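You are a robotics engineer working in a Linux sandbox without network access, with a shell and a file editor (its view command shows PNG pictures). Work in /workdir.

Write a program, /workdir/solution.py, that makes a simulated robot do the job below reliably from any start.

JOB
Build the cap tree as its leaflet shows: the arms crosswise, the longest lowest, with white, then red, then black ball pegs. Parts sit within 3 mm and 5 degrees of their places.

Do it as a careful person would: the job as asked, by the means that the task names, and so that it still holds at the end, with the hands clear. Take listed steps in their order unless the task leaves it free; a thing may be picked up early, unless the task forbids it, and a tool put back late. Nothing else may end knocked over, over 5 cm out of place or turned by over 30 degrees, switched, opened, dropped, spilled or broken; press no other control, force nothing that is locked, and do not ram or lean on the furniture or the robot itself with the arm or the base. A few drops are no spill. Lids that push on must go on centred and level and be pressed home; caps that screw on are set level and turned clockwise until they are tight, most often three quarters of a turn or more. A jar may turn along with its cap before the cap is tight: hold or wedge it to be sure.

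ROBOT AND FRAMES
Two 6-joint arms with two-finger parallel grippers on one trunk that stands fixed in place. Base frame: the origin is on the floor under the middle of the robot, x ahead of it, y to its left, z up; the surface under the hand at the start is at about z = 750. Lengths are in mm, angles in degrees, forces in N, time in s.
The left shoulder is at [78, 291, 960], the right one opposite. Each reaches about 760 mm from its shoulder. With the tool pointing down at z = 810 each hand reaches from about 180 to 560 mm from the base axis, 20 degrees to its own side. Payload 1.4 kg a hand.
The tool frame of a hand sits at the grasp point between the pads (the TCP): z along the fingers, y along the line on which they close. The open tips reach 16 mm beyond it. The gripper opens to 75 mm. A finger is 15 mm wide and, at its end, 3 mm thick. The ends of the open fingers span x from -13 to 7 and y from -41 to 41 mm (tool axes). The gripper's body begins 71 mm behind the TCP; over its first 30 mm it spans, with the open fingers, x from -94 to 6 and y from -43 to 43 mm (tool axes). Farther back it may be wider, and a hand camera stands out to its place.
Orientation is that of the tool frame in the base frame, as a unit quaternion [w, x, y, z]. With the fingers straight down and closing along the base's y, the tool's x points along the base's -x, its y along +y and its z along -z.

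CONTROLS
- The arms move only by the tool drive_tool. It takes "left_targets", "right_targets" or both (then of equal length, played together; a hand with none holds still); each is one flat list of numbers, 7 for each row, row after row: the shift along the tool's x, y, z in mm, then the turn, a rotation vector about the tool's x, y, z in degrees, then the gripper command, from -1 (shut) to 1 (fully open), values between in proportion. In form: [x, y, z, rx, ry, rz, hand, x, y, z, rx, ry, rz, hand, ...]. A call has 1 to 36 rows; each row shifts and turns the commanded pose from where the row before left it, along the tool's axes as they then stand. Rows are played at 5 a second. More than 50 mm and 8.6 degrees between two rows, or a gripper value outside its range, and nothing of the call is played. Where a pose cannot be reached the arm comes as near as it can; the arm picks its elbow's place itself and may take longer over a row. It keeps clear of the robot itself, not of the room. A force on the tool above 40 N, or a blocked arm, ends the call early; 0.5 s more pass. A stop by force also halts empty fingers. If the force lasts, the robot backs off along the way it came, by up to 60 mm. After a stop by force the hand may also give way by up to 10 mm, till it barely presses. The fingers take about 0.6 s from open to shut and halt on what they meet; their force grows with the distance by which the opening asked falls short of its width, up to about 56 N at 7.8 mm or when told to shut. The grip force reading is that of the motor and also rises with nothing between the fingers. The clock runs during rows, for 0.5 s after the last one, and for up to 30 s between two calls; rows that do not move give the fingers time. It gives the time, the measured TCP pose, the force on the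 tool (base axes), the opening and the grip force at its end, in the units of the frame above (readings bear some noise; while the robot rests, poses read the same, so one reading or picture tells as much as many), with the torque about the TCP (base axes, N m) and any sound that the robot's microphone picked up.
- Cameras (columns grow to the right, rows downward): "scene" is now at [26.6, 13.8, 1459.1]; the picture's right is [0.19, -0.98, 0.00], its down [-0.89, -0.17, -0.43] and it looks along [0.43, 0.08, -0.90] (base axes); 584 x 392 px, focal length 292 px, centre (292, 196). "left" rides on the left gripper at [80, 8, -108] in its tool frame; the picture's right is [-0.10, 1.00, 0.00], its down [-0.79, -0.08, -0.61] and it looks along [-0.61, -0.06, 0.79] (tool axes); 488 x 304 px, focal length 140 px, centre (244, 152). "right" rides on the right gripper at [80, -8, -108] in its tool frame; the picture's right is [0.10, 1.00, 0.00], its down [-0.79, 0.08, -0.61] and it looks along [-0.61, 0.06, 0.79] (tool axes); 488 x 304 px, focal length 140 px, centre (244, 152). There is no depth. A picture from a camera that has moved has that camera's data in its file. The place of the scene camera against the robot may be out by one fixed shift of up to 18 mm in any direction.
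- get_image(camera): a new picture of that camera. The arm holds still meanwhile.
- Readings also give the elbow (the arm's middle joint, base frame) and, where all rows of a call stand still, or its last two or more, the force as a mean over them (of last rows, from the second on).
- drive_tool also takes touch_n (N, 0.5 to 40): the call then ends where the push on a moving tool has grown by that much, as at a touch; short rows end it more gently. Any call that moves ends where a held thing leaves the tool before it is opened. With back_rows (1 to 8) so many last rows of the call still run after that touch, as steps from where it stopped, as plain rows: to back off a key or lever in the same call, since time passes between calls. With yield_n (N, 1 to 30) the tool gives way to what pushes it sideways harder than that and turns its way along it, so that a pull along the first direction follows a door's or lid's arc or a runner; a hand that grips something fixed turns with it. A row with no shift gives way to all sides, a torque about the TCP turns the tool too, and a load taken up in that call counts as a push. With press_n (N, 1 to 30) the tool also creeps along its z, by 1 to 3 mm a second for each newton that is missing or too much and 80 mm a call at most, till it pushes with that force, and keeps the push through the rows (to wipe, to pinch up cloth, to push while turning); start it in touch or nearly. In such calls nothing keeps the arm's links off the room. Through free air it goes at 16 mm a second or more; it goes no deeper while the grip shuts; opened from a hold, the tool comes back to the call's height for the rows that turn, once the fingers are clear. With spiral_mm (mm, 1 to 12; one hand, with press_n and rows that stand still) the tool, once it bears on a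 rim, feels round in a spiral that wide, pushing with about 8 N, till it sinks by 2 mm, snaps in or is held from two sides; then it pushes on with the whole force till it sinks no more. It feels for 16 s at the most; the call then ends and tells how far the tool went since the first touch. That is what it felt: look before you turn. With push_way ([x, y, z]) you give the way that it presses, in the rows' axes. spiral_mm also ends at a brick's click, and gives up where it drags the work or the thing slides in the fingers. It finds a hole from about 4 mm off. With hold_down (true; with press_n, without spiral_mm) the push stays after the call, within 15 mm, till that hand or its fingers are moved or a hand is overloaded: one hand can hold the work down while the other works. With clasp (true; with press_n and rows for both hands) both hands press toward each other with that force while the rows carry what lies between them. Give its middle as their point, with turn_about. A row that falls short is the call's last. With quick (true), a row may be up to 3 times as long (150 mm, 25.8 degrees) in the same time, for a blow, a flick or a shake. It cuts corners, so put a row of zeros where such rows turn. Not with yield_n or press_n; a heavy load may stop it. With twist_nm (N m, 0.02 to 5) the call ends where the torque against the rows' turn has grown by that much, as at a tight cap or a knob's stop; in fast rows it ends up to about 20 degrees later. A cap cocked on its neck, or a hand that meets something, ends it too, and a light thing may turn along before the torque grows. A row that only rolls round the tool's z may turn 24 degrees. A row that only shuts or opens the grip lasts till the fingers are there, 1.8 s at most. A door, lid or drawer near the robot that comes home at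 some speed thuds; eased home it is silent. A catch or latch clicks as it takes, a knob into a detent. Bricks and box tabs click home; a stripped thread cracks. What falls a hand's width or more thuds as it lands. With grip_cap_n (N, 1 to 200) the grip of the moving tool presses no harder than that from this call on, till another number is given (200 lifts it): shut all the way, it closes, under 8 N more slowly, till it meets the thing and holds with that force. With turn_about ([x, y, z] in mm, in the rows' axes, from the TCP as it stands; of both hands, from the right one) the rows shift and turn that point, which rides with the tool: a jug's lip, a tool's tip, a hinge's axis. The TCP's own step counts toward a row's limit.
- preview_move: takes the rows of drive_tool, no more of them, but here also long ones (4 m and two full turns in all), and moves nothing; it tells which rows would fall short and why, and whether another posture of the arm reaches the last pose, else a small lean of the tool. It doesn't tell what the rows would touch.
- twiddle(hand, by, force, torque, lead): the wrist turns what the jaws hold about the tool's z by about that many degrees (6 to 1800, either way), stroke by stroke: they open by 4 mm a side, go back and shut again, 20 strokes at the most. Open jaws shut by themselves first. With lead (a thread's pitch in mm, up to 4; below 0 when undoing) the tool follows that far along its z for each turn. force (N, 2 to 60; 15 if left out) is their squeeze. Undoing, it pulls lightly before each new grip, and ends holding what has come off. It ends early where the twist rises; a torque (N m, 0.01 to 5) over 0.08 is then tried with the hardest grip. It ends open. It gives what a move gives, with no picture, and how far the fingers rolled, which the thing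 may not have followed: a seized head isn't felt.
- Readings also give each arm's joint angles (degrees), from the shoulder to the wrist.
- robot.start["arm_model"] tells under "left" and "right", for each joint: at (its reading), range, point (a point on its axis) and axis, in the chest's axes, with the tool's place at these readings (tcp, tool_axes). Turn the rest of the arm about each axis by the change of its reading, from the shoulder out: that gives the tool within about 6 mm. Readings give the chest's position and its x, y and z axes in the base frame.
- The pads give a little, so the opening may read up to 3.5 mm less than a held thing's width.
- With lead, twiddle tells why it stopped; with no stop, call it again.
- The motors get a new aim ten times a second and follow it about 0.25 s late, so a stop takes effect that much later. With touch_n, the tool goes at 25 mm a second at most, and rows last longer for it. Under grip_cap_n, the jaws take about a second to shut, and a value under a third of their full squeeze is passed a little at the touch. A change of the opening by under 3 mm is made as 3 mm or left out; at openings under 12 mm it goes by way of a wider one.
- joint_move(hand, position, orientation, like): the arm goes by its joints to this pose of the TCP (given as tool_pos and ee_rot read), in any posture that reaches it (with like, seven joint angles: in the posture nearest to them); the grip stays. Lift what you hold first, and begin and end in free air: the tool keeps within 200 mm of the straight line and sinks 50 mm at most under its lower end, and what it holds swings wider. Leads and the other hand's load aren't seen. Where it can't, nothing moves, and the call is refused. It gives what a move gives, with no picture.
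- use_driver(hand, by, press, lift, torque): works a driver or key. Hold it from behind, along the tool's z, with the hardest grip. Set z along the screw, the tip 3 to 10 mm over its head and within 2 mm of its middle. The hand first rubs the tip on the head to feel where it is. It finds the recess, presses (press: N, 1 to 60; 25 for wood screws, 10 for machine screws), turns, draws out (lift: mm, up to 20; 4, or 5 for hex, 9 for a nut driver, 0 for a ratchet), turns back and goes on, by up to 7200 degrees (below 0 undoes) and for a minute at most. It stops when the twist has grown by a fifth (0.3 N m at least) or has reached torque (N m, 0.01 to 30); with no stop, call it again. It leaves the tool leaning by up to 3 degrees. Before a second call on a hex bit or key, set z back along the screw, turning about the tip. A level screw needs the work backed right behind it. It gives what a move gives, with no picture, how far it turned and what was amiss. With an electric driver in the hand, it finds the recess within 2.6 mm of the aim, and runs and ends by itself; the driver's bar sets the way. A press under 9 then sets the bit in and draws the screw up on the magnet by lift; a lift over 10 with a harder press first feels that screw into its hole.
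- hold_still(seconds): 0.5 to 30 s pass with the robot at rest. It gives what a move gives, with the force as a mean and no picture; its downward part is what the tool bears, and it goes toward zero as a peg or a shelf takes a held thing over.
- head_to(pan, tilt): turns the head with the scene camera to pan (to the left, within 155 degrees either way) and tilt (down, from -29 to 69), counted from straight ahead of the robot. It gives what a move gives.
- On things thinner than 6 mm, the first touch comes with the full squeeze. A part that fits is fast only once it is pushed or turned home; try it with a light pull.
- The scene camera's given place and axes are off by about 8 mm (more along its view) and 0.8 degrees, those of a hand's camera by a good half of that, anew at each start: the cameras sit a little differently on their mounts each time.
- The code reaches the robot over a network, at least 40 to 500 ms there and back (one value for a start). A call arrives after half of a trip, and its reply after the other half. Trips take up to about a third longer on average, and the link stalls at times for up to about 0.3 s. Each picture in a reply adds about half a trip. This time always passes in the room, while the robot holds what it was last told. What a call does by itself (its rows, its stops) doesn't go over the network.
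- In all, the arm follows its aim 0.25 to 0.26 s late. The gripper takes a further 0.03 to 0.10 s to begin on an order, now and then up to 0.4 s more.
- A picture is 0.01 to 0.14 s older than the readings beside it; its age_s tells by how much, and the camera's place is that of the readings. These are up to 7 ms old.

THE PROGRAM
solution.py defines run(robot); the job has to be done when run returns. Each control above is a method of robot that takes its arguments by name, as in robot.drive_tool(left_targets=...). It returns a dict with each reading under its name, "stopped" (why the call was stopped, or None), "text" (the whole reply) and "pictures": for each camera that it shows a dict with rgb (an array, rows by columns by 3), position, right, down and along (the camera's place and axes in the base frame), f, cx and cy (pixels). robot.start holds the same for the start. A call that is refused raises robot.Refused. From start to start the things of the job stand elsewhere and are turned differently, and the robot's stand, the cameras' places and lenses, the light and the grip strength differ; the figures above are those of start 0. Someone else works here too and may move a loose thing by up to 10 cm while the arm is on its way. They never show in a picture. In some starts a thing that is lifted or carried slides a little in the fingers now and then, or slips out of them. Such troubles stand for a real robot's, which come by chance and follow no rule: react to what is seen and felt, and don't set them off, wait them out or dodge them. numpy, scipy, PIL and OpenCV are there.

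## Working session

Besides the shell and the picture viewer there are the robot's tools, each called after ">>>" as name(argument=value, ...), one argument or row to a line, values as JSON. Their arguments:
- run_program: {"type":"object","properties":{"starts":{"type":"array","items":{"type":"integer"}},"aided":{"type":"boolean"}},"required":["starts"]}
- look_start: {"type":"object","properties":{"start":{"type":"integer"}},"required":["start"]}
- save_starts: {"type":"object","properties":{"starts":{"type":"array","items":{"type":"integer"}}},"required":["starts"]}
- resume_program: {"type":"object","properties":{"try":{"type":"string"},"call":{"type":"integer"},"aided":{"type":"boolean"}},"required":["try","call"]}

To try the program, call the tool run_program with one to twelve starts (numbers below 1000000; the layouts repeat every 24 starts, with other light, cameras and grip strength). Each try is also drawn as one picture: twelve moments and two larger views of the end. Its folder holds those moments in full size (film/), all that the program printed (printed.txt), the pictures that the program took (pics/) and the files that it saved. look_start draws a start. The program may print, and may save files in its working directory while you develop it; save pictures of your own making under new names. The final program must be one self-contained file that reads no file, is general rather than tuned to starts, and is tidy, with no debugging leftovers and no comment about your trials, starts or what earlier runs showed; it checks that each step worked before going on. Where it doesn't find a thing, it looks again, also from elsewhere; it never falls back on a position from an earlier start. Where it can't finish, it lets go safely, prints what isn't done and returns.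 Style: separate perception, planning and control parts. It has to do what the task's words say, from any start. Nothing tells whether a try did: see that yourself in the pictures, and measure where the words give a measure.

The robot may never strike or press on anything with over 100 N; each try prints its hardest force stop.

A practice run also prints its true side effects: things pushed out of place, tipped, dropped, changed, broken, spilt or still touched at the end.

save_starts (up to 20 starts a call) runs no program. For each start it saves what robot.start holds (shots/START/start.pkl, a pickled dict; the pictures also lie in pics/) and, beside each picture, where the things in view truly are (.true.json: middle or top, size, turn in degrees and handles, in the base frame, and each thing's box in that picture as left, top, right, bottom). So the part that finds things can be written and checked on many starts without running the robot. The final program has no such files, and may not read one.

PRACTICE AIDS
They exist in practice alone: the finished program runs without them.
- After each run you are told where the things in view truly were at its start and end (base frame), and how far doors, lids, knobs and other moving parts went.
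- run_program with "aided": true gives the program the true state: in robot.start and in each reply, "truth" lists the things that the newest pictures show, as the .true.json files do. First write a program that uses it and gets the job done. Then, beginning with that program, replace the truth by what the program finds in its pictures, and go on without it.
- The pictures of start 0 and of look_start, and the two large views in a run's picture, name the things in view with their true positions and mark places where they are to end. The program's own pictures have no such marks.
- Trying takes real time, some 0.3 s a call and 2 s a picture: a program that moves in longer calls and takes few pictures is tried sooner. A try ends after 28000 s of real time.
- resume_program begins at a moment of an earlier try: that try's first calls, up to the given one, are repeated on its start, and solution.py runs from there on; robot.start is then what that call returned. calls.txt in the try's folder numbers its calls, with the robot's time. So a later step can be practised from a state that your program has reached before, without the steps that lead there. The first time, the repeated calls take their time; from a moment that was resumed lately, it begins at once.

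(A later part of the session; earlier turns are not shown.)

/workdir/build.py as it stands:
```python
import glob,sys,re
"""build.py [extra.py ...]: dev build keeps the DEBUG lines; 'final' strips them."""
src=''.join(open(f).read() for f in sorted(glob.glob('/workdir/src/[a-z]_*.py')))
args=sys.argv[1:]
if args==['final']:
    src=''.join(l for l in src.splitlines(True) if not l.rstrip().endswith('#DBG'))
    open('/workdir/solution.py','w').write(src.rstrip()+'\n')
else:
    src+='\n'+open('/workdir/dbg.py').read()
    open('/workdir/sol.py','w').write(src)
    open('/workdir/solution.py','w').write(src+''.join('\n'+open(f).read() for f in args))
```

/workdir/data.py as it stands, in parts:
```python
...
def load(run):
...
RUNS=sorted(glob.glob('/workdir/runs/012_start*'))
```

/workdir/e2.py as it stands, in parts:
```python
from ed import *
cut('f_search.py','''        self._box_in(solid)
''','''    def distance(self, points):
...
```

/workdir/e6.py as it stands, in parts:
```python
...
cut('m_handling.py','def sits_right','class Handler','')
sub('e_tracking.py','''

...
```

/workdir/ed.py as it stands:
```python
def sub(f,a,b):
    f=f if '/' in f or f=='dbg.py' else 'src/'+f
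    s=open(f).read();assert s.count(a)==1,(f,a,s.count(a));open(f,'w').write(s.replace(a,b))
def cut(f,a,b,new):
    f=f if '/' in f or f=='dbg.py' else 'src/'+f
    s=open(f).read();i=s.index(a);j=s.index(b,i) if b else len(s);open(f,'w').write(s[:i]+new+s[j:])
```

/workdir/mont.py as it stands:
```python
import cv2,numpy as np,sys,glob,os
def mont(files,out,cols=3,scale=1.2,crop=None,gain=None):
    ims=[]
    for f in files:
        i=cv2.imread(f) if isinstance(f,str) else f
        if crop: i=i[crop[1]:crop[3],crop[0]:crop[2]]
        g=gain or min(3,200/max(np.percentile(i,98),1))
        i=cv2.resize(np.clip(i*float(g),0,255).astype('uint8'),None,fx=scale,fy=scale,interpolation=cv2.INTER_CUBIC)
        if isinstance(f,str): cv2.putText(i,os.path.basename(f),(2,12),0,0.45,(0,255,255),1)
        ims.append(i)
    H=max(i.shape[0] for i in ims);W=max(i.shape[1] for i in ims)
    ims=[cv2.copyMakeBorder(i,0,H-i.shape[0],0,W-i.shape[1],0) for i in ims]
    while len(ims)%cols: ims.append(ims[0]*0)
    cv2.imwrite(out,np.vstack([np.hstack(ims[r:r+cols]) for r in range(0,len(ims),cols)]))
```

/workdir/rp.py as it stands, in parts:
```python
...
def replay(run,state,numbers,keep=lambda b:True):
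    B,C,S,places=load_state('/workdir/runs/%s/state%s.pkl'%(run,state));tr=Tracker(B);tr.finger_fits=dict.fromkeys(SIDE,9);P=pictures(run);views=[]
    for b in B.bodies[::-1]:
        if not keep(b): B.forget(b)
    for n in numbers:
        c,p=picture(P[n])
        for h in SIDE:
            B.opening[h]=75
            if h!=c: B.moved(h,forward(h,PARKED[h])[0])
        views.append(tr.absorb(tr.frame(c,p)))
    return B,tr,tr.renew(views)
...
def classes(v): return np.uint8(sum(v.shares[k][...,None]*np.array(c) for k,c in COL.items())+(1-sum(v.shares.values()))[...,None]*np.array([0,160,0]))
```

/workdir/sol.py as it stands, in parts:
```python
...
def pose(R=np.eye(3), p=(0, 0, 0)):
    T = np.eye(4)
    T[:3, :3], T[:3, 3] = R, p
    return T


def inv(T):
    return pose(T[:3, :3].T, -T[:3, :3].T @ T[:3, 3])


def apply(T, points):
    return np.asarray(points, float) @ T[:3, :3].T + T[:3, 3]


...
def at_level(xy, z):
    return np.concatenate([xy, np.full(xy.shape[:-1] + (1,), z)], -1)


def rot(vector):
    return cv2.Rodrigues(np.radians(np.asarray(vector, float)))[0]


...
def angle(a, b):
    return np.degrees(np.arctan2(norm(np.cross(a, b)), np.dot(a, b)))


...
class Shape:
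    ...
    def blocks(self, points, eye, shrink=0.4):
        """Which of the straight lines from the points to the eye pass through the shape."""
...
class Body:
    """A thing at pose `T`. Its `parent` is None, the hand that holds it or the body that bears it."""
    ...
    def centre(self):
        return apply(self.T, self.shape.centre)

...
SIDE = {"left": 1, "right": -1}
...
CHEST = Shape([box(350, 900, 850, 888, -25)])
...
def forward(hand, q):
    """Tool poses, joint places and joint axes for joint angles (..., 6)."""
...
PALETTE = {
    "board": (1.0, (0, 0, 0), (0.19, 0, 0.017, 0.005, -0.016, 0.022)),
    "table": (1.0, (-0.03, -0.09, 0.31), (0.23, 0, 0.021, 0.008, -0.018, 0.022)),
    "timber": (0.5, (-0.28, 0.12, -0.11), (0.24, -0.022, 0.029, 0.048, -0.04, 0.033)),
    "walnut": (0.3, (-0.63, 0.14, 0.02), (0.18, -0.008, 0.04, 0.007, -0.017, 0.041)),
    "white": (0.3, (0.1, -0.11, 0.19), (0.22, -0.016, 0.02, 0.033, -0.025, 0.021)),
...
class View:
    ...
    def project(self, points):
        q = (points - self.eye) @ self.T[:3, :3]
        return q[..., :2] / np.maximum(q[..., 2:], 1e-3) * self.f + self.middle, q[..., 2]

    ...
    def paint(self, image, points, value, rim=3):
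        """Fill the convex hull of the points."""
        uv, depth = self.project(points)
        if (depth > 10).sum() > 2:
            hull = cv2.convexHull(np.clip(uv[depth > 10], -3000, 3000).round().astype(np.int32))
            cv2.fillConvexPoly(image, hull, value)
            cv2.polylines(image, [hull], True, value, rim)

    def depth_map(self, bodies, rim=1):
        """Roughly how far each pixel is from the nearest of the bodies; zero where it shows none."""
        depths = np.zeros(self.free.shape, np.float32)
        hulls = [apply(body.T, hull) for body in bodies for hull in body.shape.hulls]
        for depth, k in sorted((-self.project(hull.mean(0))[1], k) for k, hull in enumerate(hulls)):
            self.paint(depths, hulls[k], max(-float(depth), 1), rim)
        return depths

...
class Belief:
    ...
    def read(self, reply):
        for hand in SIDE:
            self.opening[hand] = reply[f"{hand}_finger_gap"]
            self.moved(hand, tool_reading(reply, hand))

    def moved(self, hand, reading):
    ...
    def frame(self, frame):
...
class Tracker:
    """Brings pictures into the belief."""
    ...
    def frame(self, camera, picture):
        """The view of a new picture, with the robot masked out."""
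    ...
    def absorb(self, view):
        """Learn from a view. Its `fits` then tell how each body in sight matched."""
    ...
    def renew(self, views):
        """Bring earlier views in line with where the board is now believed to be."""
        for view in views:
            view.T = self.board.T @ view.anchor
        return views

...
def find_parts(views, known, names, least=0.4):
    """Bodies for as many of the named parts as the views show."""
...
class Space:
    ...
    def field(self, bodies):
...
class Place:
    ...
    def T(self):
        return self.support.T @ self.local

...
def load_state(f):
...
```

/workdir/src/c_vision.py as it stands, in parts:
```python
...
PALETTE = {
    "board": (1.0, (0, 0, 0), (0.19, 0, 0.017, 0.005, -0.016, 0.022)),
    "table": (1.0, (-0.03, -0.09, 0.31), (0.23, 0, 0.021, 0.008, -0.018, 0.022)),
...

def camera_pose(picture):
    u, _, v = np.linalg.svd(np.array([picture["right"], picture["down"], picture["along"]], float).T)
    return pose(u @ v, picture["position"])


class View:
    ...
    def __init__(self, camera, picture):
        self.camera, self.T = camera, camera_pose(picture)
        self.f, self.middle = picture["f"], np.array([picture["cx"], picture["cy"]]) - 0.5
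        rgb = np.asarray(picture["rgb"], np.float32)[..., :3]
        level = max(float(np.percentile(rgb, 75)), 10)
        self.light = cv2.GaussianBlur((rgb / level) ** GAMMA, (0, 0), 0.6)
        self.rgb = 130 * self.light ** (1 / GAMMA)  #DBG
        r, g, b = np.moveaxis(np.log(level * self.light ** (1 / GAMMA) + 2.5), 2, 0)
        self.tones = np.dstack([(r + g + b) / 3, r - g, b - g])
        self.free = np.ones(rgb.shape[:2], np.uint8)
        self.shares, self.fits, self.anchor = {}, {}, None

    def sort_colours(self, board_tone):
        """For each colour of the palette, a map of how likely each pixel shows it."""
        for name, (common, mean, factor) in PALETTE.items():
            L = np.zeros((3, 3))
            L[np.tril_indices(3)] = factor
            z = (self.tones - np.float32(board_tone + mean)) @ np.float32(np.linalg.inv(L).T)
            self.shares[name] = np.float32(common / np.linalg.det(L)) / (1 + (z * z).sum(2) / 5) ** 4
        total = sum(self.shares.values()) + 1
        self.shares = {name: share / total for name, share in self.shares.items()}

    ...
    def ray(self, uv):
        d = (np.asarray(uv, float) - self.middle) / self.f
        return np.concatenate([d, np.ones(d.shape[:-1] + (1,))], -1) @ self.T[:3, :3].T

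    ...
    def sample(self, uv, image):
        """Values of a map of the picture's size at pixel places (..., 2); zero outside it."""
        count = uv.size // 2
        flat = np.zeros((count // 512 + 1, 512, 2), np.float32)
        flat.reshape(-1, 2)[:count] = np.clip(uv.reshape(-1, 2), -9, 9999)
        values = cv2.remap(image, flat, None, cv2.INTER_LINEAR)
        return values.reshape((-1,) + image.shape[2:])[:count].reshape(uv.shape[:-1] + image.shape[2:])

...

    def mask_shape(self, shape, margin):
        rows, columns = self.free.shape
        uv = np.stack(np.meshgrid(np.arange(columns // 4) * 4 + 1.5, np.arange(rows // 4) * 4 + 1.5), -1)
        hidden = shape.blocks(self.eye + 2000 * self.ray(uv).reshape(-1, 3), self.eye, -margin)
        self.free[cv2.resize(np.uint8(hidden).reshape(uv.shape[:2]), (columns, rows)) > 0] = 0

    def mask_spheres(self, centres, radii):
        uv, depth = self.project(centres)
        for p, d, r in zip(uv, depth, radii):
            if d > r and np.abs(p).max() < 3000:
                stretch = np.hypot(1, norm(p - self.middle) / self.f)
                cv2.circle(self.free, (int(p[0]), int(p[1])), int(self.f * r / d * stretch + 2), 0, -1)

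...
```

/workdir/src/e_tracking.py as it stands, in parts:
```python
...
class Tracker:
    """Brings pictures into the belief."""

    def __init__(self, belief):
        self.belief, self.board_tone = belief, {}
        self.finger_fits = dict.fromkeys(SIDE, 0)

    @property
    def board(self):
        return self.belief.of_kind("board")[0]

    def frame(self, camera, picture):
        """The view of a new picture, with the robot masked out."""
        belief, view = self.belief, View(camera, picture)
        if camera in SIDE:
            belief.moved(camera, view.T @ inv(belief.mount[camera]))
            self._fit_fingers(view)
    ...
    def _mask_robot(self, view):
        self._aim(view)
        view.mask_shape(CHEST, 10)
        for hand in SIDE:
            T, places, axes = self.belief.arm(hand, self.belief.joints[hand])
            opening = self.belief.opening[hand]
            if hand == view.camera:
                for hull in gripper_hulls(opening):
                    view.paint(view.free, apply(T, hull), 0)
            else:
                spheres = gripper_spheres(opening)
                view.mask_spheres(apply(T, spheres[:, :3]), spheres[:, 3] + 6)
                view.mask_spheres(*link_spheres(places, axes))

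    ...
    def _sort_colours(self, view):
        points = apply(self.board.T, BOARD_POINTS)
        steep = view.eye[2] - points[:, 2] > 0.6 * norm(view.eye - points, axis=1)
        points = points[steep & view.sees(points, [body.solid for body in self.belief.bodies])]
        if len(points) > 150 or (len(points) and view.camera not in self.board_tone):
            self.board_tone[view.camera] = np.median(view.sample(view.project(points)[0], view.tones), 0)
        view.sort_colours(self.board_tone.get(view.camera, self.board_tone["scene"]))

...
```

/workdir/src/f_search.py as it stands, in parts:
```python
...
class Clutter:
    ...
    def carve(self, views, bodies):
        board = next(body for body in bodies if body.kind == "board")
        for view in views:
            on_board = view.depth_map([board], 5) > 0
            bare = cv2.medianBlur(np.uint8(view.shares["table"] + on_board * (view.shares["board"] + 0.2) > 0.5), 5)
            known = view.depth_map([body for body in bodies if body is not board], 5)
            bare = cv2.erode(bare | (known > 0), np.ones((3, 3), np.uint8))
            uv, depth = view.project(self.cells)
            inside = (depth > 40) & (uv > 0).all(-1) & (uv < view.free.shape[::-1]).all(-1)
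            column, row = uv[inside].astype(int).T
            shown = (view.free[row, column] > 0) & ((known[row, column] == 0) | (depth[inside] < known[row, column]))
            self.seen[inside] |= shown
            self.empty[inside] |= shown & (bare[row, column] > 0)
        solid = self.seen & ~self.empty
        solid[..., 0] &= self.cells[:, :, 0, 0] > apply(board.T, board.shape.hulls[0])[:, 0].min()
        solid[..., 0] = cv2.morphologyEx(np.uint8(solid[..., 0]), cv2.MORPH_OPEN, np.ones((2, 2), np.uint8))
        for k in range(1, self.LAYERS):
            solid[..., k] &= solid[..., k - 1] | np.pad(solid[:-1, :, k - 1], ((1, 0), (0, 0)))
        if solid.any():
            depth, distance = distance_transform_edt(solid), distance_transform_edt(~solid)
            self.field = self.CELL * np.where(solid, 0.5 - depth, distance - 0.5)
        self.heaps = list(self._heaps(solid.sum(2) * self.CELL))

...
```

View /workdir/v/u1.png

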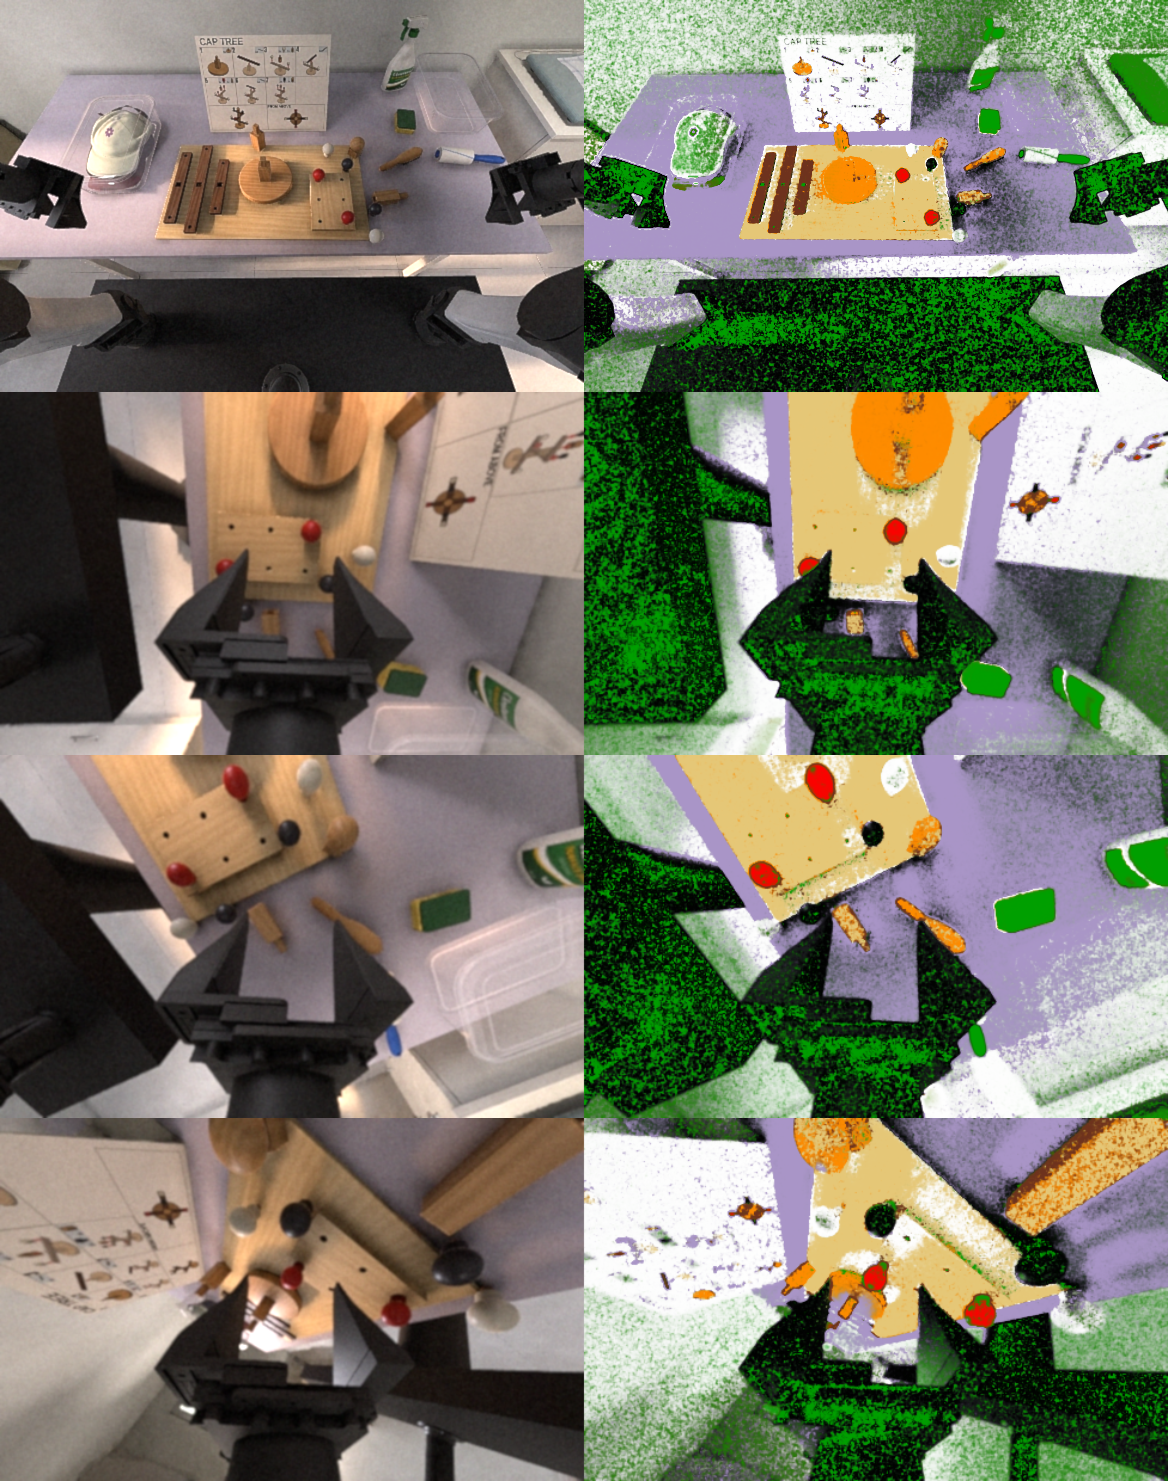

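```bash
cd /workdir && cat t6.py data.py | cut -c1-260; ls runs | tr '\n' ' '; ls shots | tr '\n' ' '; ls runs/012_start44 | grep -v jpg | tr '\n' ' '; head -c 700 shots/2/pics/*scene.true.json
```

```text
from data import *
import sys,time
from mont import mont
def ground(B,b,lev):
    H=B.sway(b,b.T[:3,3])[2:5];B.settle(H,np.r_[lev-b.T[2,3],rotvec(turn_onto(b.axis,Z))[:2]],(.3,.05,.05))
def err(b,L):
    mid=apply(b.T,[0,0,b.shape.height/2]);T=[t for t in L if KIND.get(t['name'],'').split()[-1:]==[b.kind] and (b.kind!='arm' or t['name']==b.name)]
    if not T: return 99,'none'
    t=min(T,key=lambda t:norm(mid-t['centre']));e=mid-t['centre']-OFF
    yaw=np.degrees(np.arctan2(b.T[1,0],b.T[0,0]));dy=(yaw-t['yaw']+45)%90-45 if b.kind!='peg' and not t['tilt'] else 0;dt=angle(b.axis,Z)-t['tilt']
    return max(norm(e)/8,abs(dy)/8,abs(dt)/12),'%s %s dy%.0f tilt %d/%d m%.2f'%(b.name,e,dy,angle(b.axis,Z),t['tilt'],getattr(b,'merit',0))
ims=[]
for run in [RUNS[int(a)] for a in sys.argv[1:]] or RUNS:
    t0=time.time();start,log,L=load(run);L.append(dict(name='cap tree board',centre=[465,70,761],size=0,yaw=-90,tilt=0,foot_top_z=[750,773]));B=Belief(start);tr=Tracker(B);views=[];note('RUN',run)
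    for k,(c,J,p,_) in enumerate(log):
        if k in(1,4): continue
        for h in SIDE: B.moved(h,forward(h,J[h])[0])
        v=tr.frame(c,p)
        if k==0:
            bd=Body('board',find_board(v));B.add(bd,spread(6,1),('camera','scene'));tr.rest_on_ground(bd);tr.absorb(v)
            for b in find_parts([v],B.bodies,['foot',*ARM_LENGTH]): B.add(b,rest_spread(b),bd);tr.rest_on_ground(b)
        views.append(tr.absorb(v))
    t1=time.time()
    for b in find_parts(tr.renew(views),B.bodies,['top']+2*['block','red peg','white peg','black peg']): B.add(b,rest_spread(b),bd);tr.rest_on_ground(b)
    OFF=0;OFF=np.r_[(bd.T[:3,3]-[t for t in L if t['name']=='cap tree board'][0]['centre'])[:2],0]
    E=[err(b,L) for b in B.bodies]
    print(run[-2:],len(B.bodies),'%.0f+%.0fs'%(t1-t0,time.time()-t1),'minmerit %.2f'%min(b.merit for b in B.bodies[1:]),' | '.join(s for e,s in E if e>1))
    t2=time.time();C=Clutter();C.carve(views,B.bodies);h=(C.field<0).sum(2)*8
    im=cv2.applyColorMap(np.uint8(np.clip(np.sqrt(h/288)*255,0,255)),cv2.COLORMAP_TURBO)[::-1,::-1];im=cv2.resize(im,None,fx=3.4,fy=3.4,interpolation=0)
    for b in B.bodies:
        for H in b.shape.hulls:
            P=apply(b.T,H);uv=np.c_[720-P[:,1],860-P[:,0]]/8*3.4;cv2.polylines(im,[cv2.convexHull(np.int32(uv))],True,(255,255,255),1)
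    ims.append(im);pickle.dump((B,C),open('v/state%s.pkl'%run[-2:],'wb'))
mont(ims,'v/a%s.png'%(sys.argv[1]),3,1,gain=1)
import pickle,glob
from sol import *
def load(run):
    start,log=pickle.load(open(run+'/log.pkl','rb'))
    T={}
    for t in truth_of(start)+[t for l in log for t in l[3]]:
        if 'size' in t: T[(t['name'],tuple(np.round(np.array(t['centre'])/8)))]=t
    L=[]
    for t in T.values():
        if not any(o['name']==t['name'] and norm(np.array(o['centre'])-t['centre'])<15 for o in L): L.append(t)
    return start,log,L
RUNS=sorted(glob.glob('/workdir/runs/012_start*'))
002_start1 004_start0 005_start2 006_start18 006_start8 006_start9 007_start7 008_start7 009_start23 010_start23 011_start23 012_start24 012_start26 012_start28 012_start29 012_start34 012_start36 012_start38 012_start39 012_start41 012_start43 012_start44 012_start46 013_start44 014_start44 015_start24 015_start41 015_start44 016_start0 016_start1 016_start2 016_start3 016_start4 016_start5 016_start6 016_start7 0 1 10 11 12 13 14 15 16 17 18 19 2 20 21 22 23 3 4 5 6 7 8 9 calls.txt film film.png log.pkl log.txt pics printed.txt solution.py {"time_s": 0.0, "things": [{"name": "tree foot", "centre": [487.0, 66.0, 819.0], "size": [170.0, 170.0, 122.0], "yaw": -91.0, "tilt": 0, "foot_top_z": [758.0, 880.0], "box": [272, 188, 326, 236]}, {"name": "long arm", "centre": [471.0, 276.0, 765.0], "size": [320.0, 34.0, 14.0], "yaw": -1.0, "tilt": 0, "foot_top_z": [758.0, 772.0], "box": [212, 169, 248, 253]}, {"name": "ball peg", "centre": [286.0, -246.0, 780.0], "size": [38.0, 38.0, 61.0], "yaw": -98.0, "tilt": 0, "foot_top_z": [750.0, 811.0], "box": [398, 282, 414, 298]}, {"name": "ball peg", "centre": [585.0, -137.0, 788.0], "size": [38.0, 38.0, 61.0], "yaw": 58.0, "tilt": 0, "foot_top_z": [758.0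, 819.0], "box": [360, 185, 372, 199]}, {
```

```bash
cd /workdir && export OMP_NUM_THREADS=1 && cat > u2.py <<'E'
"""labelled views -> v/lab.pkl"""
from rp import *
from data import load,RUNS
NAMES=list(PALETTE);out=[]
def label(v,B,C):
    lab=np.zeros(v.free.shape,np.uint8);v.paint(lab,at_level(np.array([[290,-650],[800,-650],[800,650],[290,650.]]),750.),2,1)
    h=(C.field<4).sum(2)
    for i,j in zip(*np.nonzero(h)):
        p=C.cells[i,j,0];v.paint(lab,np.array([[p[0]+a,p[1]+b,z] for a in(-12,12) for b in(-12,12) for z in(750,750+8*h[i,j]+10)]),0,1)
    hulls=[(apply(b.T,H),b) for b in B.bodies for H in b.shape.hulls]
    hulls.sort(key=lambda h:(h[1].kind!='board',-v.project(h[0].mean(0))[1]))
    for H,b in hulls: v.paint(lab,H,NAMES.index(b.colour)+1,1)
    k=np.ones((5,5),np.uint8);lab[(cv2.erode(lab,k)!=cv2.dilate(lab,k))|(v.free==0)]=0
    return lab
def keep(run,B,C,tr,V):
    for v in V:
        out.append(dict(run=run,cam=v.camera,tones=np.float16(v.tones),lab=label(v,B,C),free=v.free,tone=tr.board_tone.get(v.camera,tr.board_tone['scene']),onb=v.depth_map([tr.board],1)>0,T=v.T,f=v.f,middle=v.middle))
for s in range(8):
    run='016_start%d'%s;L=open('runs/%s/log.txt'%run).read().splitlines();n=0
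    for l in L:
        if l.startswith('look'): n+=1
        if l.startswith(('MOVE','TROUBLE')): break
    st='s3' if s==2 else 's1'
    B,tr,V=replay(run,st,range(min(n+1,10)),keep=lambda b:not(s==2 and b.kind=='block' and b.centre[1]<-350));C=load_state('runs/%s/state%s.pkl'%(run,st))[1]
    if s==2: B.bodies.append(Body('block',pose(rot(-75*Z)@rot(90*Y),[412,-275,767])));C.field[:]=np.where(C.cells[...,1]>-350,200,C.field) if 0 else C.field;B.bodies.pop()
    keep(run,B,C,tr,V)
for run in RUNS:
    start,log,L=load(run);B,C=pickle.load(open('v/state%s.pkl'%run[-2:],'rb'));tr=Tracker(B);tr.finger_fits=dict.fromkeys(SIDE,9);V=[]
    for k,(c,J,p,_) in enumerate(log):
        if k in(1,4): continue
        for h in SIDE: B.moved(h,forward(h,J[h])[0])
        V.append(tr.absorb(tr.frame(c,p)))
    keep(run[-11:],B,C,tr,tr.renew(V))
pickle.dump(out,open('v/lab.pkl','wb'));print(len(out))
E
time python3 u2.py
```

```text
137
real	0m58.806s
user	0m53.624s
sys	0m2.650s
```

```bash
cd /workdir && export OMP_NUM_THREADS=1 && cat > u3.py <<'E'
from sol import *
import pickle,collections
D=pickle.load(open('v/lab.pkl','rb'));NAMES=list(PALETTE)
np.set_printoptions(precision=2,suppress=True)
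runs=collections.defaultdict(list)
for d in D: runs[d['run']].append(d)
for r,ds in runs.items():
    s=r[-7:]+' '
    for k in (0,1,2):
        x=np.vstack([(np.float32(d['tones'])-d['tone'])[d['lab']==k+1] for d in ds if d['cam']!='scene']);m=np.median(x,0);lo,hi=np.percentile(x[:,0],[15,85])
        dk=np.median(x[x[:,0]<lo],0)-m;br=np.median(x[x[:,0]>hi],0)-m
        s+='%s %s dk%s br%s '%(NAMES[k][:2],m if k else '',dk,br if k==1 else '')
    print(s)
E
python3 u3.py
```

```text
_start0 bo  dk[-0.47  0.01 -0.02] br ta [ 0.26 -0.1   0.34] dk[-0.41 -0.01  0.  ] br[ 0.18  0.   -0.01] ti [-0.26  0.13 -0.11] dk[-0.38  0.06 -0.12] br 
_start1 bo  dk[-0.49  0.03 -0.04] br ta [ 0.07 -0.11  0.34] dk[-0.37  0.   -0.  ] br[ 0.32  0.   -0.  ] ti [-0.24  0.1  -0.08] dk[-0.6   0.07 -0.15] br 
_start2 bo  dk[-0.59 -0.02  0.  ] br ta [ 0.02 -0.16  0.4 ] dk[-0.27  0.   -0.  ] br[ 0.41  0.04 -0.05] ti [-0.24  0.13 -0.13] dk[-0.43  0.02 -0.04] br 
_start3 bo  dk[-0.6   0.   -0.01] br ta [-0.11 -0.12  0.34] dk[-0.27 -0.    0.  ] br[ 0.41 -0.01  0.01] ti [-0.48  0.1  -0.08] dk[-0.53  0.06 -0.12] br 
_start4 bo  dk[-0.49  0.01 -0.03] br ta [ 0.25 -0.1   0.34] dk[-0.41 -0.   -0.01] br[0.23 0.   0.  ] ti [-0.29  0.13 -0.12] dk[-0.44  0.05 -0.09] br 
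_start5 bo  dk[-0.32  0.02 -0.02] br ta [ 0.09 -0.08  0.29] dk[-0.2  -0.    0.01] br[ 0.3   0.01 -0.02] ti [-0.27  0.12 -0.11] dk[-0.55  0.06 -0.08] br 
_start6 bo  dk[-0.43  0.02 -0.03] br ta [ 0.19 -0.1   0.31] dk[-0.29  0.01 -0.  ] br[ 0.24  0.   -0.01] ti [-0.24  0.12 -0.12] dk[-0.5   0.06 -0.09] br 
_start7 bo  dk[-0.4   0.01 -0.02] br ta [ 0.14 -0.11  0.33] dk[-0.26 -0.    0.  ] br[0.3 0.  0. ] ti [-0.35  0.12 -0.11] dk[-0.41  0.06 -0.1 ] br 
start24 bo  dk[-0.34  0.01 -0.02] br ta [ 0.15 -0.09  0.31] dk[-0.22 -0.01  0.02] br[ 0.34  0.02 -0.02] ti [-0.27  0.13 -0.11] dk[-0.35  0.06 -0.09] br 
start26 bo  dk[-0.33  0.   -0.01] br ta [ 0.22 -0.1   0.32] dk[-0.31 -0.02  0.02] br[ 0.26 -0.    0.  ] ti [-0.17  0.12 -0.1 ] dk[-0.41  0.04 -0.05] br 
start28 bo  dk[-0.52  0.01 -0.02] br ta [ 0.16 -0.1   0.33] dk[-0.46 -0.01  0.  ] br[ 0.25  0.01 -0.  ] ti [-0.36  0.12 -0.11] dk[-0.44  0.06 -0.12] br 
start29 bo  dk[-0.4   0.01 -0.02] br ta [ 0.12 -0.09  0.3 ] dk[-0.28 -0.01  0.01] br[ 0.25  0.   -0.02] ti [-0.2   0.12 -0.1 ] dk[-0.41  0.04 -0.09] br 
start34 bo  dk[-0.35  0.01 -0.03] br ta [ 0.11 -0.11  0.33] dk[-0.2   0.01 -0.02] br[ 0.27 -0.01  0.02] ti [-0.32  0.13 -0.12] dk[-0.49  0.06 -0.11] br 
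start36 bo  dk[-0.37  0.01 -0.02] br ta [ 0.18 -0.11  0.33] dk[-0.29 -0.01 -0.  ] br[0.24 0.   0.01] ti [-0.22  0.12 -0.11] dk[-0.47  0.07 -0.12] br 
start38 bo  dk[-0.45  0.01 -0.01] br ta [ 0.21 -0.1   0.33] dk[-0.39 -0.01  0.01] br[ 0.35  0.   -0.01] ti [-0.24  0.13 -0.11] dk[-0.45  0.06 -0.1 ] br 
start39 bo  dk[-0.31  0.01 -0.01] br ta [ 0.23 -0.09  0.31] dk[-0.2 -0.   0. ] br[ 0.24  0.01 -0.02] ti [-0.16  0.12 -0.1 ] dk[-0.43  0.05 -0.09] br 
start41 bo  dk[-0.37  0.   -0.  ] br ta [ 0.12 -0.1   0.32] dk[-0.18 -0.    0.  ] br[ 0.24 -0.    0.01] ti [-0.24  0.11 -0.1 ] dk[-0.46  0.04 -0.09] br 
start43 bo  dk[-0.34 -0.   -0.01] br ta [ 0.09 -0.11  0.33] dk[-0.28 -0.    0.  ] br[ 0.38 -0.   -0.  ] ti [-0.26  0.12 -0.11] dk[-0.45  0.06 -0.11] br 
start44 bo  dk[-0.37  0.   -0.02] br ta [ 0.07 -0.11  0.31] dk[-0.28 -0.   -0.  ] br[ 0.35 -0.02  0.03] ti [-0.22  0.1  -0.09] dk[-0.48  0.06 -0.11] br 
start46 bo  dk[-0.34  0.01 -0.02] br ta [ 0.14 -0.1   0.31] dk[-0.21 -0.    0.01] br[ 0.33 -0.01  0.01] ti [-0.11  0.12 -0.11] dk[-0.45  0.05 -0.06] br 
```

```bash
cd /workdir && export OMP_NUM_THREADS=1 && cat > u4.py <<'E'
from sol import *
import pickle,collections,sys
D=pickle.load(open('v/lab.pkl','rb'));NAMES=list(PALETTE)
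np.set_printoptions(precision=2,suppress=True,linewidth=200)
def sort(tones,prior,PAL=PALETTE,wide=1):
    S={}
    for name,(common,mean,factor) in PAL.items():
        L=np.zeros((3,3));L[np.tril_indices(3)]=factor;L[0,0]*=wide
        z=(tones-np.float32(mean))@np.float32(np.linalg.inv(L).T)
        S[name]=np.float32(common/np.linalg.det(L))*prior.get(name,1)/(1+(z*z).sum(2)/5)**4
    t=sum(S.values())+1
    return {k:v/t for k,v in S.items()}
def pri(d):
    m=cv2.GaussianBlur(np.float32(d['onb']),(0,0),2)
    return dict(board=np.minimum(2*m,1)+.002,table=np.minimum(2-2*m,1)+.002)
def v0(d): return sort(np.float32(d['tones'])-d['tone'],{})
def v1(d): return sort(np.float32(d['tones'])-d['tone'],pri(d))
def flat(d,sig=20,gain=(1,1,1),wide=1.6,k=.05,rounds=1):
    t=np.float32(d['tones'])-d['tone'];p=pri(d);c=0
    for i in range(rounds):
        S=sort(t-c,p,wide=wide)
        w=(S['board']+S['table'])*d['free'];r=sum(S[n][...,None]*(t-np.float32(PALETTE[n][1])) for n in('board','table'))*d['free'][...,None]
        c=cv2.GaussianBlur(r,(0,0),sig)/(cv2.GaussianBlur(w,(0,0),sig)[...,None]+k)*np.float32(gain)
    return t-c,p
def v2(d,**k): return sort(*flat(d,**k))
def ev(f,tag):
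    R=collections.defaultdict(lambda:np.zeros((7,8)))
    for d in D:
        S=f(d);A=np.dstack([S[n] for n in NAMES]+[np.ones(d['lab'].shape)])
        for k in range(7): R[d['run']][k]+=A[d['lab']==k+1].sum(0)
    M=np.array([r[:,:7]/np.maximum(r[:,7:],1) for r in R.values()]);T=M[:,range(7),range(7)];F=M[:,:2,2:].max(1)
    print(tag,'true mean',T.mean(0),'min',T.min(0),'false mean',F.mean(0)*10,'max',F.max(0))
if __name__=='__main__':
    print(NAMES);ev(v0,'v0');ev(v1,'v1');ev(v2,'v2');ev(lambda d:v2(d,sig=10),'v2 s10');ev(lambda d:v2(d,sig=35),'v2 s35');ev(lambda d:v2(d,gain=(.7,1,1)),'v2 g.7')
E
time python3 u4.py
```

```text
['board', 'table', 'timber', 'walnut', 'white', 'red', 'black']
v0 true mean [0.95 0.97 0.93 0.89 0.92 0.9  0.84] min [0.83 0.85 0.74 0.78 0.81 0.81 0.73] false mean [0.14 0.08 0.22 0.01 0.1 ] max [0.04 0.02 0.12 0.01 0.1 ]
v1 true mean [0.95 0.97 0.94 0.89 0.93 0.9  0.88] min [0.83 0.85 0.75 0.79 0.83 0.81 0.76] false mean [0.14 0.08 0.22 0.01 0.1 ] max [0.04 0.02 0.12 0.01 0.1 ]
v2 true mean [0.97 0.99 0.94 0.89 0.93 0.91 0.83] min [0.94 0.97 0.82 0.8  0.81 0.82 0.61] false mean [0.13 0.03 0.08 0.01 0.03] max [0.04 0.01 0.02 0.01 0.01]
v2 s10 true mean [0.98 0.99 0.93 0.88 0.91 0.9  0.77] min [0.95 0.97 0.74 0.79 0.74 0.82 0.45] false mean [0.11 0.02 0.07 0.01 0.02] max [0.04 0.01 0.02 0.   0.01]
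v2 s35 true mean [0.97 0.99 0.95 0.9  0.94 0.91 0.86] min [0.93 0.97 0.85 0.81 0.84 0.81 0.7 ] false mean [0.15 0.05 0.09 0.01 0.04] max [0.04 0.01 0.03 0.01 0.01]
v2 g.7 true mean [0.97 0.99 0.94 0.9  0.94 0.91 0.85] min [0.94 0.97 0.81 0.8  0.84 0.83 0.67] false mean [0.12 0.04 0.09 0.01 0.02] max [0.04 0.01 0.02 0.01 0.01]
real	1m11.526s
user	1m8.074s
sys	0m0.546s
```

```bash
cd /workdir && export OMP_NUM_THREADS=1 && cat > u5.py <<'E'
from u4 import *
import u4
K=dict(sig=28,gain=(.8,1,1))
for it in range(2):
    F=[flat(d,**K) for d in D];rng=np.random.default_rng(0);new={}
    for k,n in enumerate(NAMES):
        xs=[f[0][d['lab']==k+1] for f,d in zip(F,D)];x=np.vstack([x[rng.integers(len(x),size=min(len(x),150))] for x in xs if len(x)])
        m=np.median(x,0);C=np.cov(x.T)
        for _ in range(30):
            e=x-m;w=8/(5+(e@np.linalg.inv(C)*e).sum(1));m=w@x/w.sum();e=x-m;C=(e.T*w)@e/len(x)
        C=C*1.15+np.diag([.1,.012,.012])**2
        new[n]=(PALETTE[n][0],tuple(float(a) for a in m.round(2)),tuple(float(a) for a in np.linalg.cholesky(C)[np.tril_indices(3)].round(3)))
    PALETTE.update(new)
for n in NAMES: print(n,PALETTE[n])
ev(lambda d:v2(d,**K),'refit')
def v3(d):
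    t,p=flat(d,**K);return sort(cv2.GaussianBlur(t,(0,0),.6),p)
ev(v3,'blur')
E
time python3 u5.py
```

```text
board (1.0, (0.04, -0.0, 0.0), (0.169, -0.003, 0.017, 0.006, -0.007, 0.023))
table (1.0, (0.11, -0.09, 0.32), (0.141, 0.001, 0.016, -0.0, -0.001, 0.017))
timber (0.5, (-0.2, 0.12, -0.11), (0.255, -0.022, 0.028, 0.042, -0.03, 0.036))
walnut (0.3, (-0.52, 0.11, 0.07), (0.286, -0.047, 0.057, 0.046, -0.051, 0.035))
white (0.3, (0.27, -0.11, 0.2), (0.233, -0.013, 0.022, 0.024, -0.019, 0.028))
red (0.6, (-0.79, 1.08, 0.17), (0.294, -0.101, 0.138, 0.047, -0.004, 0.067))
black (0.3, (-1.0, -0.1, 0.32), (0.287, -0.02, 0.042, 0.012, -0.017, 0.057))
refit true mean [0.97 0.98 0.95 0.92 0.94 0.91 0.9 ] min [0.92 0.87 0.81 0.87 0.86 0.79 0.72] false mean [0.11 0.04 0.1  0.   0.07] max [0.03 0.03 0.04 0.   0.07]
blur true mean [0.98 0.98 0.95 0.93 0.95 0.92 0.92] min [0.93 0.87 0.82 0.89 0.86 0.79 0.72] false mean [0.09 0.03 0.1  0.   0.07] max [0.03 0.03 0.03 0.   0.07]
real	0m56.493s
user	0m53.317s
sys	0m1.328s
```

```bash
cd /workdir && export OMP_NUM_THREADS=1 && cp -r src old/src_ctx5 && cat > p1.py <<'E'
from ed import *
cut('c_vision.py','    "board": (1.0, (0, 0, 0)','\n\ndef camera_pose','''    "board": (1.0, (0.02, 0, 0), (0.2, -0.003, 0.017, 0.006, -0.01, 0.023)),
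    "table": (1.0, (0.05, -0.09, 0.32), (0.23, 0, 0.02, 0, -0.008, 0.021)),
    "timber": (0.5, (-0.22, 0.12, -0.11), (0.26, -0.022, 0.028, 0.042, -0.032, 0.035)),
    "walnut": (0.3, (-0.56, 0.12, 0.05), (0.25, -0.035, 0.05, 0.035, -0.04, 0.038)),
    "white": (0.3, (0.24, -0.11, 0.2), (0.24, -0.013, 0.022, 0.026, -0.02, 0.026)),
    "red": (0.6, (-0.8, 0.98, 0.16), (0.3, -0.12, 0.2, 0.04, 0, 0.08)),
    "black": (0.3, (-1.03, -0.1, 0.32), (0.28, -0.02, 0.042, 0.012, -0.025, 0.057))}
''')
cut('c_vision.py','    def sort_colours(self','    @property\n    def eye','''    def sort_colours(self, board_tone, board):
        """For each colour of the palette, a map of how likely each pixel shows it.

        Sun and shade are told from the bare ground around each pixel, and taken out.
        """
        def haze(image):
            small = cv2.resize(image, None, fx=0.25, fy=0.25, interpolation=cv2.INTER_AREA)
            return cv2.resize(cv2.GaussianBlur(small, (0, 0), 7), self.free.shape[::-1])

        on_board = cv2.GaussianBlur(np.float32(self.depth_map([board]) > 0), (0, 0), 2)
        odds = {"board": np.minimum(2 * on_board, 1) + 0.002, "table": np.minimum(2 - 2 * on_board, 1) + 0.002}
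        tones = cv2.GaussianBlur(self.tones, (0, 0), 0.6) - np.float32(board_tone)
        shares = colour_shares(tones * np.float32([0.6, 1, 1]), odds, 0.6)
        bare = {name: (shares[name] * self.free)[..., None] for name in odds}
        light = haze(sum(share * (tones - np.float32(PALETTE[name][1])) for name, share in bare.items()))
        light /= haze(sum(bare.values()))[..., None] + 0.05
        self.shares = colour_shares(tones - light * np.float32([0.8, 1, 1]), odds)

''')
sub('c_vision.py','shares = colour_shares(tones * np.float32([0.6, 1, 1]), odds, 0.6)','shares = colour_shares(tones, odds, 1.6)')
sub('c_vision.py','def camera_pose(','''def colour_shares(tones, odds, unevenness=1.0):
    """How likely each of the tones is each colour of the palette, with these odds and this much light and shade."""
    shares = {}
    for name, (common, mean, factor) in PALETTE.items():
        L = np.zeros((3, 3))
        L[np.tril_indices(3)] = factor
        L[0, 0] *= unevenness
        z = (tones - np.float32(mean)) @ np.float32(np.linalg.inv(L).T)
        shares[name] = np.float32(common / np.linalg.det(L)) * odds.get(name, 1) / (1 + (z * z).sum(2) / 5) ** 4
    total = sum(shares.values()) + 1
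    return {name: share / total for name, share in shares.items()}


def camera_pose(''')
sub('e_tracking.py','self.board_tone["scene"]))','self.board_tone["scene"]), self.board)')
# depth-aware chest mask
cut('c_vision.py','    def mask_shape(self','    def mask_spheres','''    def mask_shape(self, shape, margin, unless):
        """Mask a fixed shape, but not where one of the bodies `unless` is in front of it."""
        rows, columns = self.free.shape
        uv = np.stack(np.meshgrid(np.arange(columns // 4) * 4 + 1.5, np.arange(rows // 4) * 4 + 1.5), -1)
        depths = self.sample(uv, self.depth_map(unless, 17)).reshape(-1, 1)
        ends = self.eye + np.where(depths > 0, depths, 2000) * self.ray(uv).reshape(-1, 3)
        hidden = shape.blocks(ends, self.eye, -margin)
        self.free[cv2.resize(np.uint8(hidden).reshape(uv.shape[:2]), (columns, rows)) > 0] = 0

''')
sub('e_tracking.py','view.mask_shape(CHEST, 10)','view.mask_shape(CHEST, 10, [body for body in self.belief.bodies if body.kind != "board"])')
E
python3 p1.py && python3 build.py && cat > u6.py <<'E'
from rp import *
import time
B,tr,V=replay('016_start2','s1',[0,1,2,3,4],keep=lambda b:b.kind in('board','arm'))
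t=time.time();V[0].sort_colours(tr.board_tone['scene'],tr.board);print(time.time()-t)
for b in find_parts(V,B.bodies,['foot','top']+2*['block','red peg','white peg','black peg']): print(b.name,b.centre,int(angle(b.axis,Z)),np.round(100*np.array(b.detail)))
B,tr,V=replay('016_start2','s1',[0,3,4,6,8])
rows=[]
for v in V:
    b=classes(v);rows.append(cv2.resize(b,(584,380)))
cv2.imwrite('v/u1.png',np.vstack([np.hstack(rows[:2]),np.hstack(rows[2:4])]))
E
python3 u6.py; grep -h "take in" runs/016_start*/log.txt | awk '{print $3,$4,$5}' | sort -n | head -30 | tr '\n' ';'
```

```text
0.10000896453857422
block [630.8 121.6 803.9] 0 [  71.   83. 3239.]
black peg [ 531.2 -168.   799.6] 0 [  65.   85. 1755.]
red peg [ 343.  -151.9  800.1] 0 [  71.   77. 1310.]
red peg [488.  -75.  801.3] 0 [  75.   70. 1349.]
white peg [ 590.5 -111.   800.6] 0 [  79.   62. 1304.]
foot [486.4  91.  818.7] 0 [  78.   53. 3697.]
block [ 426.3 -288.7  766.3] 87 [  56.   70. 2760.]
white peg [ 292.4 -228.2  790.6] 0 [  57.   69. 1102.]
top [ 605.1 -205.2  797. ] 0 [ 69.  59. 672.]
black peg [ 374.2 -237.2  789.2] 0 [ 54.  65. 977.]
0.55 block [;0.56 black peg;0.60 top [;0.62 foot [487.6;0.66 foot [438.7;0.66 short arm;0.67 short arm;0.67 short arm;0.68 black peg;0.68 foot [499.4;0.68 long arm;0.68 white peg;0.68 white peg;0.69 black peg;0.69 block [;0.69 medium arm;0.69 top [;0.69 white peg;0.69 white peg;0.70 black peg;0.70 white peg;0.71 black peg;0.71 block [;0.71 medium arm;0.72 block [632.5;0.72 foot [479.4;0.72 long arm;0.72 long arm;0.72 short arm;0.72 top [;
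```

View /workdir/v/u1.png

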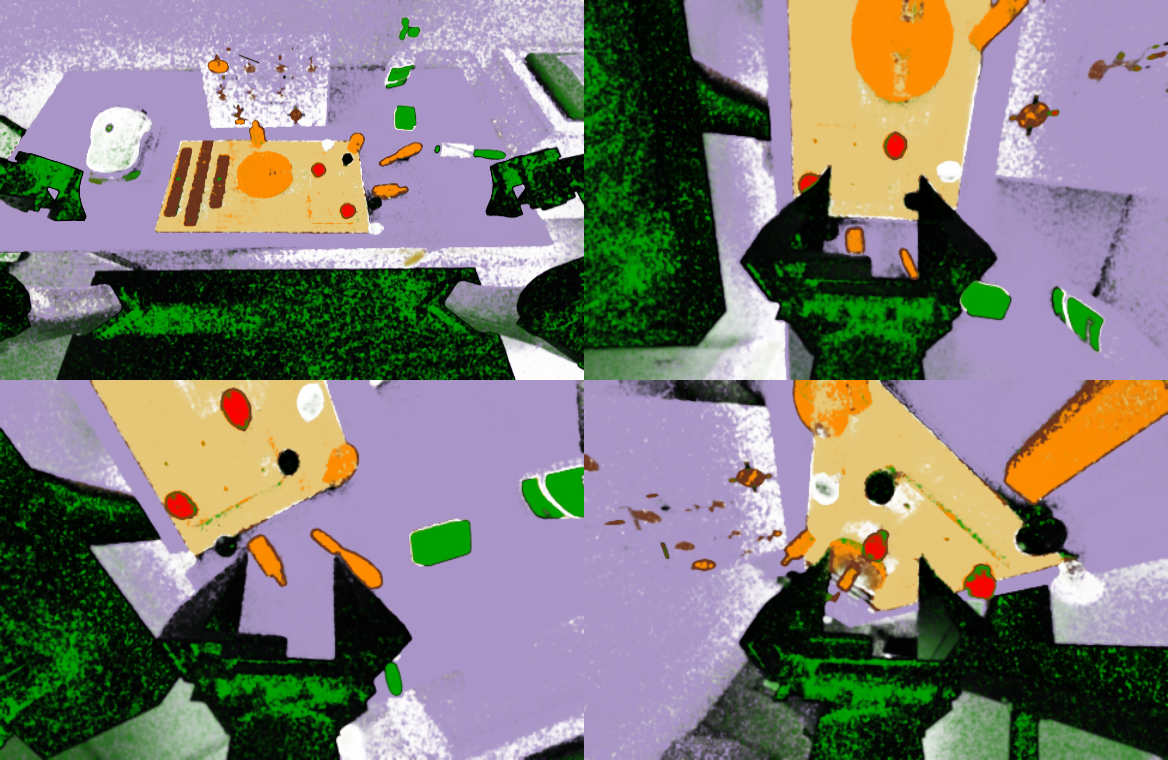

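```bash
cd /workdir && export OMP_NUM_THREADS=1 && cat > p1.py <<'E'
from ed import *
cut('c_vision.py','        shares = colour_shares(tones, odds, 1.6)','        self.shares = colour_shares','''        shares = colour_shares(tones, odds, 1.4)
        self.bare = shares["table"] + shares["board"] + 0.2 * on_board > 0.5
        ground = {name: ((shares[name] > 0.85) * np.float32(self.free))[..., None] for name in odds}
        light = haze(sum(share * (tones - np.float32(PALETTE[name][1])) for name, share in ground.items()))
        light /= haze(sum(ground.values()))[..., None] + 0.12
''')
sub('c_vision.py','self.shares, self.fits, self.anchor = {}, {}, None','self.shares, self.fits, self.bare, self.anchor = {}, {}, None, None')
sub('c_vision.py','"""For each colour of the palette, a map of how likely each pixel shows it.','"""Make maps of the bare ground, and of how likely each pixel shows each colour of the palette.')
cut('f_search.py','            on_board = view.depth_map([board], 5) > 0','            known = view','''            bare = cv2.medianBlur(np.uint8(view.bare), 5)
''')
E
python3 p1.py && python3 build.py && python3 u6.py | head -3 && (python3 t6.py 0 1 2 3 4 5 > o1.txt & python3 t6.py 6 7 8 9 10 11 > o2.txt; wait; cat o1.txt o2.txt)
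```

```text
0.10492110252380371
black peg [ 531.2 -168.   799.7] 0 [  69.   84. 1794.]
block [630.8 121.6 803.6] 0 [  69.   82. 2937.]
24 14 3+6s minmerit 0.69 
26 14 3+9s minmerit 0.60 
28 14 3+7s minmerit 0.61 
29 14 3+7s minmerit 0.64 
34 14 3+7s minmerit 0.68 black peg [ 8.  -1.1 -1.5] dy0 tilt 73/73 m0.68
36 14 3+6s minmerit 0.69 
38 14 3+11s minmerit 0.61 top [1.8 4.8 3.2] dy0 tilt 100/82 m0.61
39 14 3+9s minmerit 0.59 
41 14 3+8s minmerit 0.67 
43 14 3+7s minmerit 0.63 
44 14 3+6s minmerit 0.68 
46 14 3+11s minmerit 0.56 black peg [-6.6  2.5  3.2] dy0 tilt 92/73 m0.56
```

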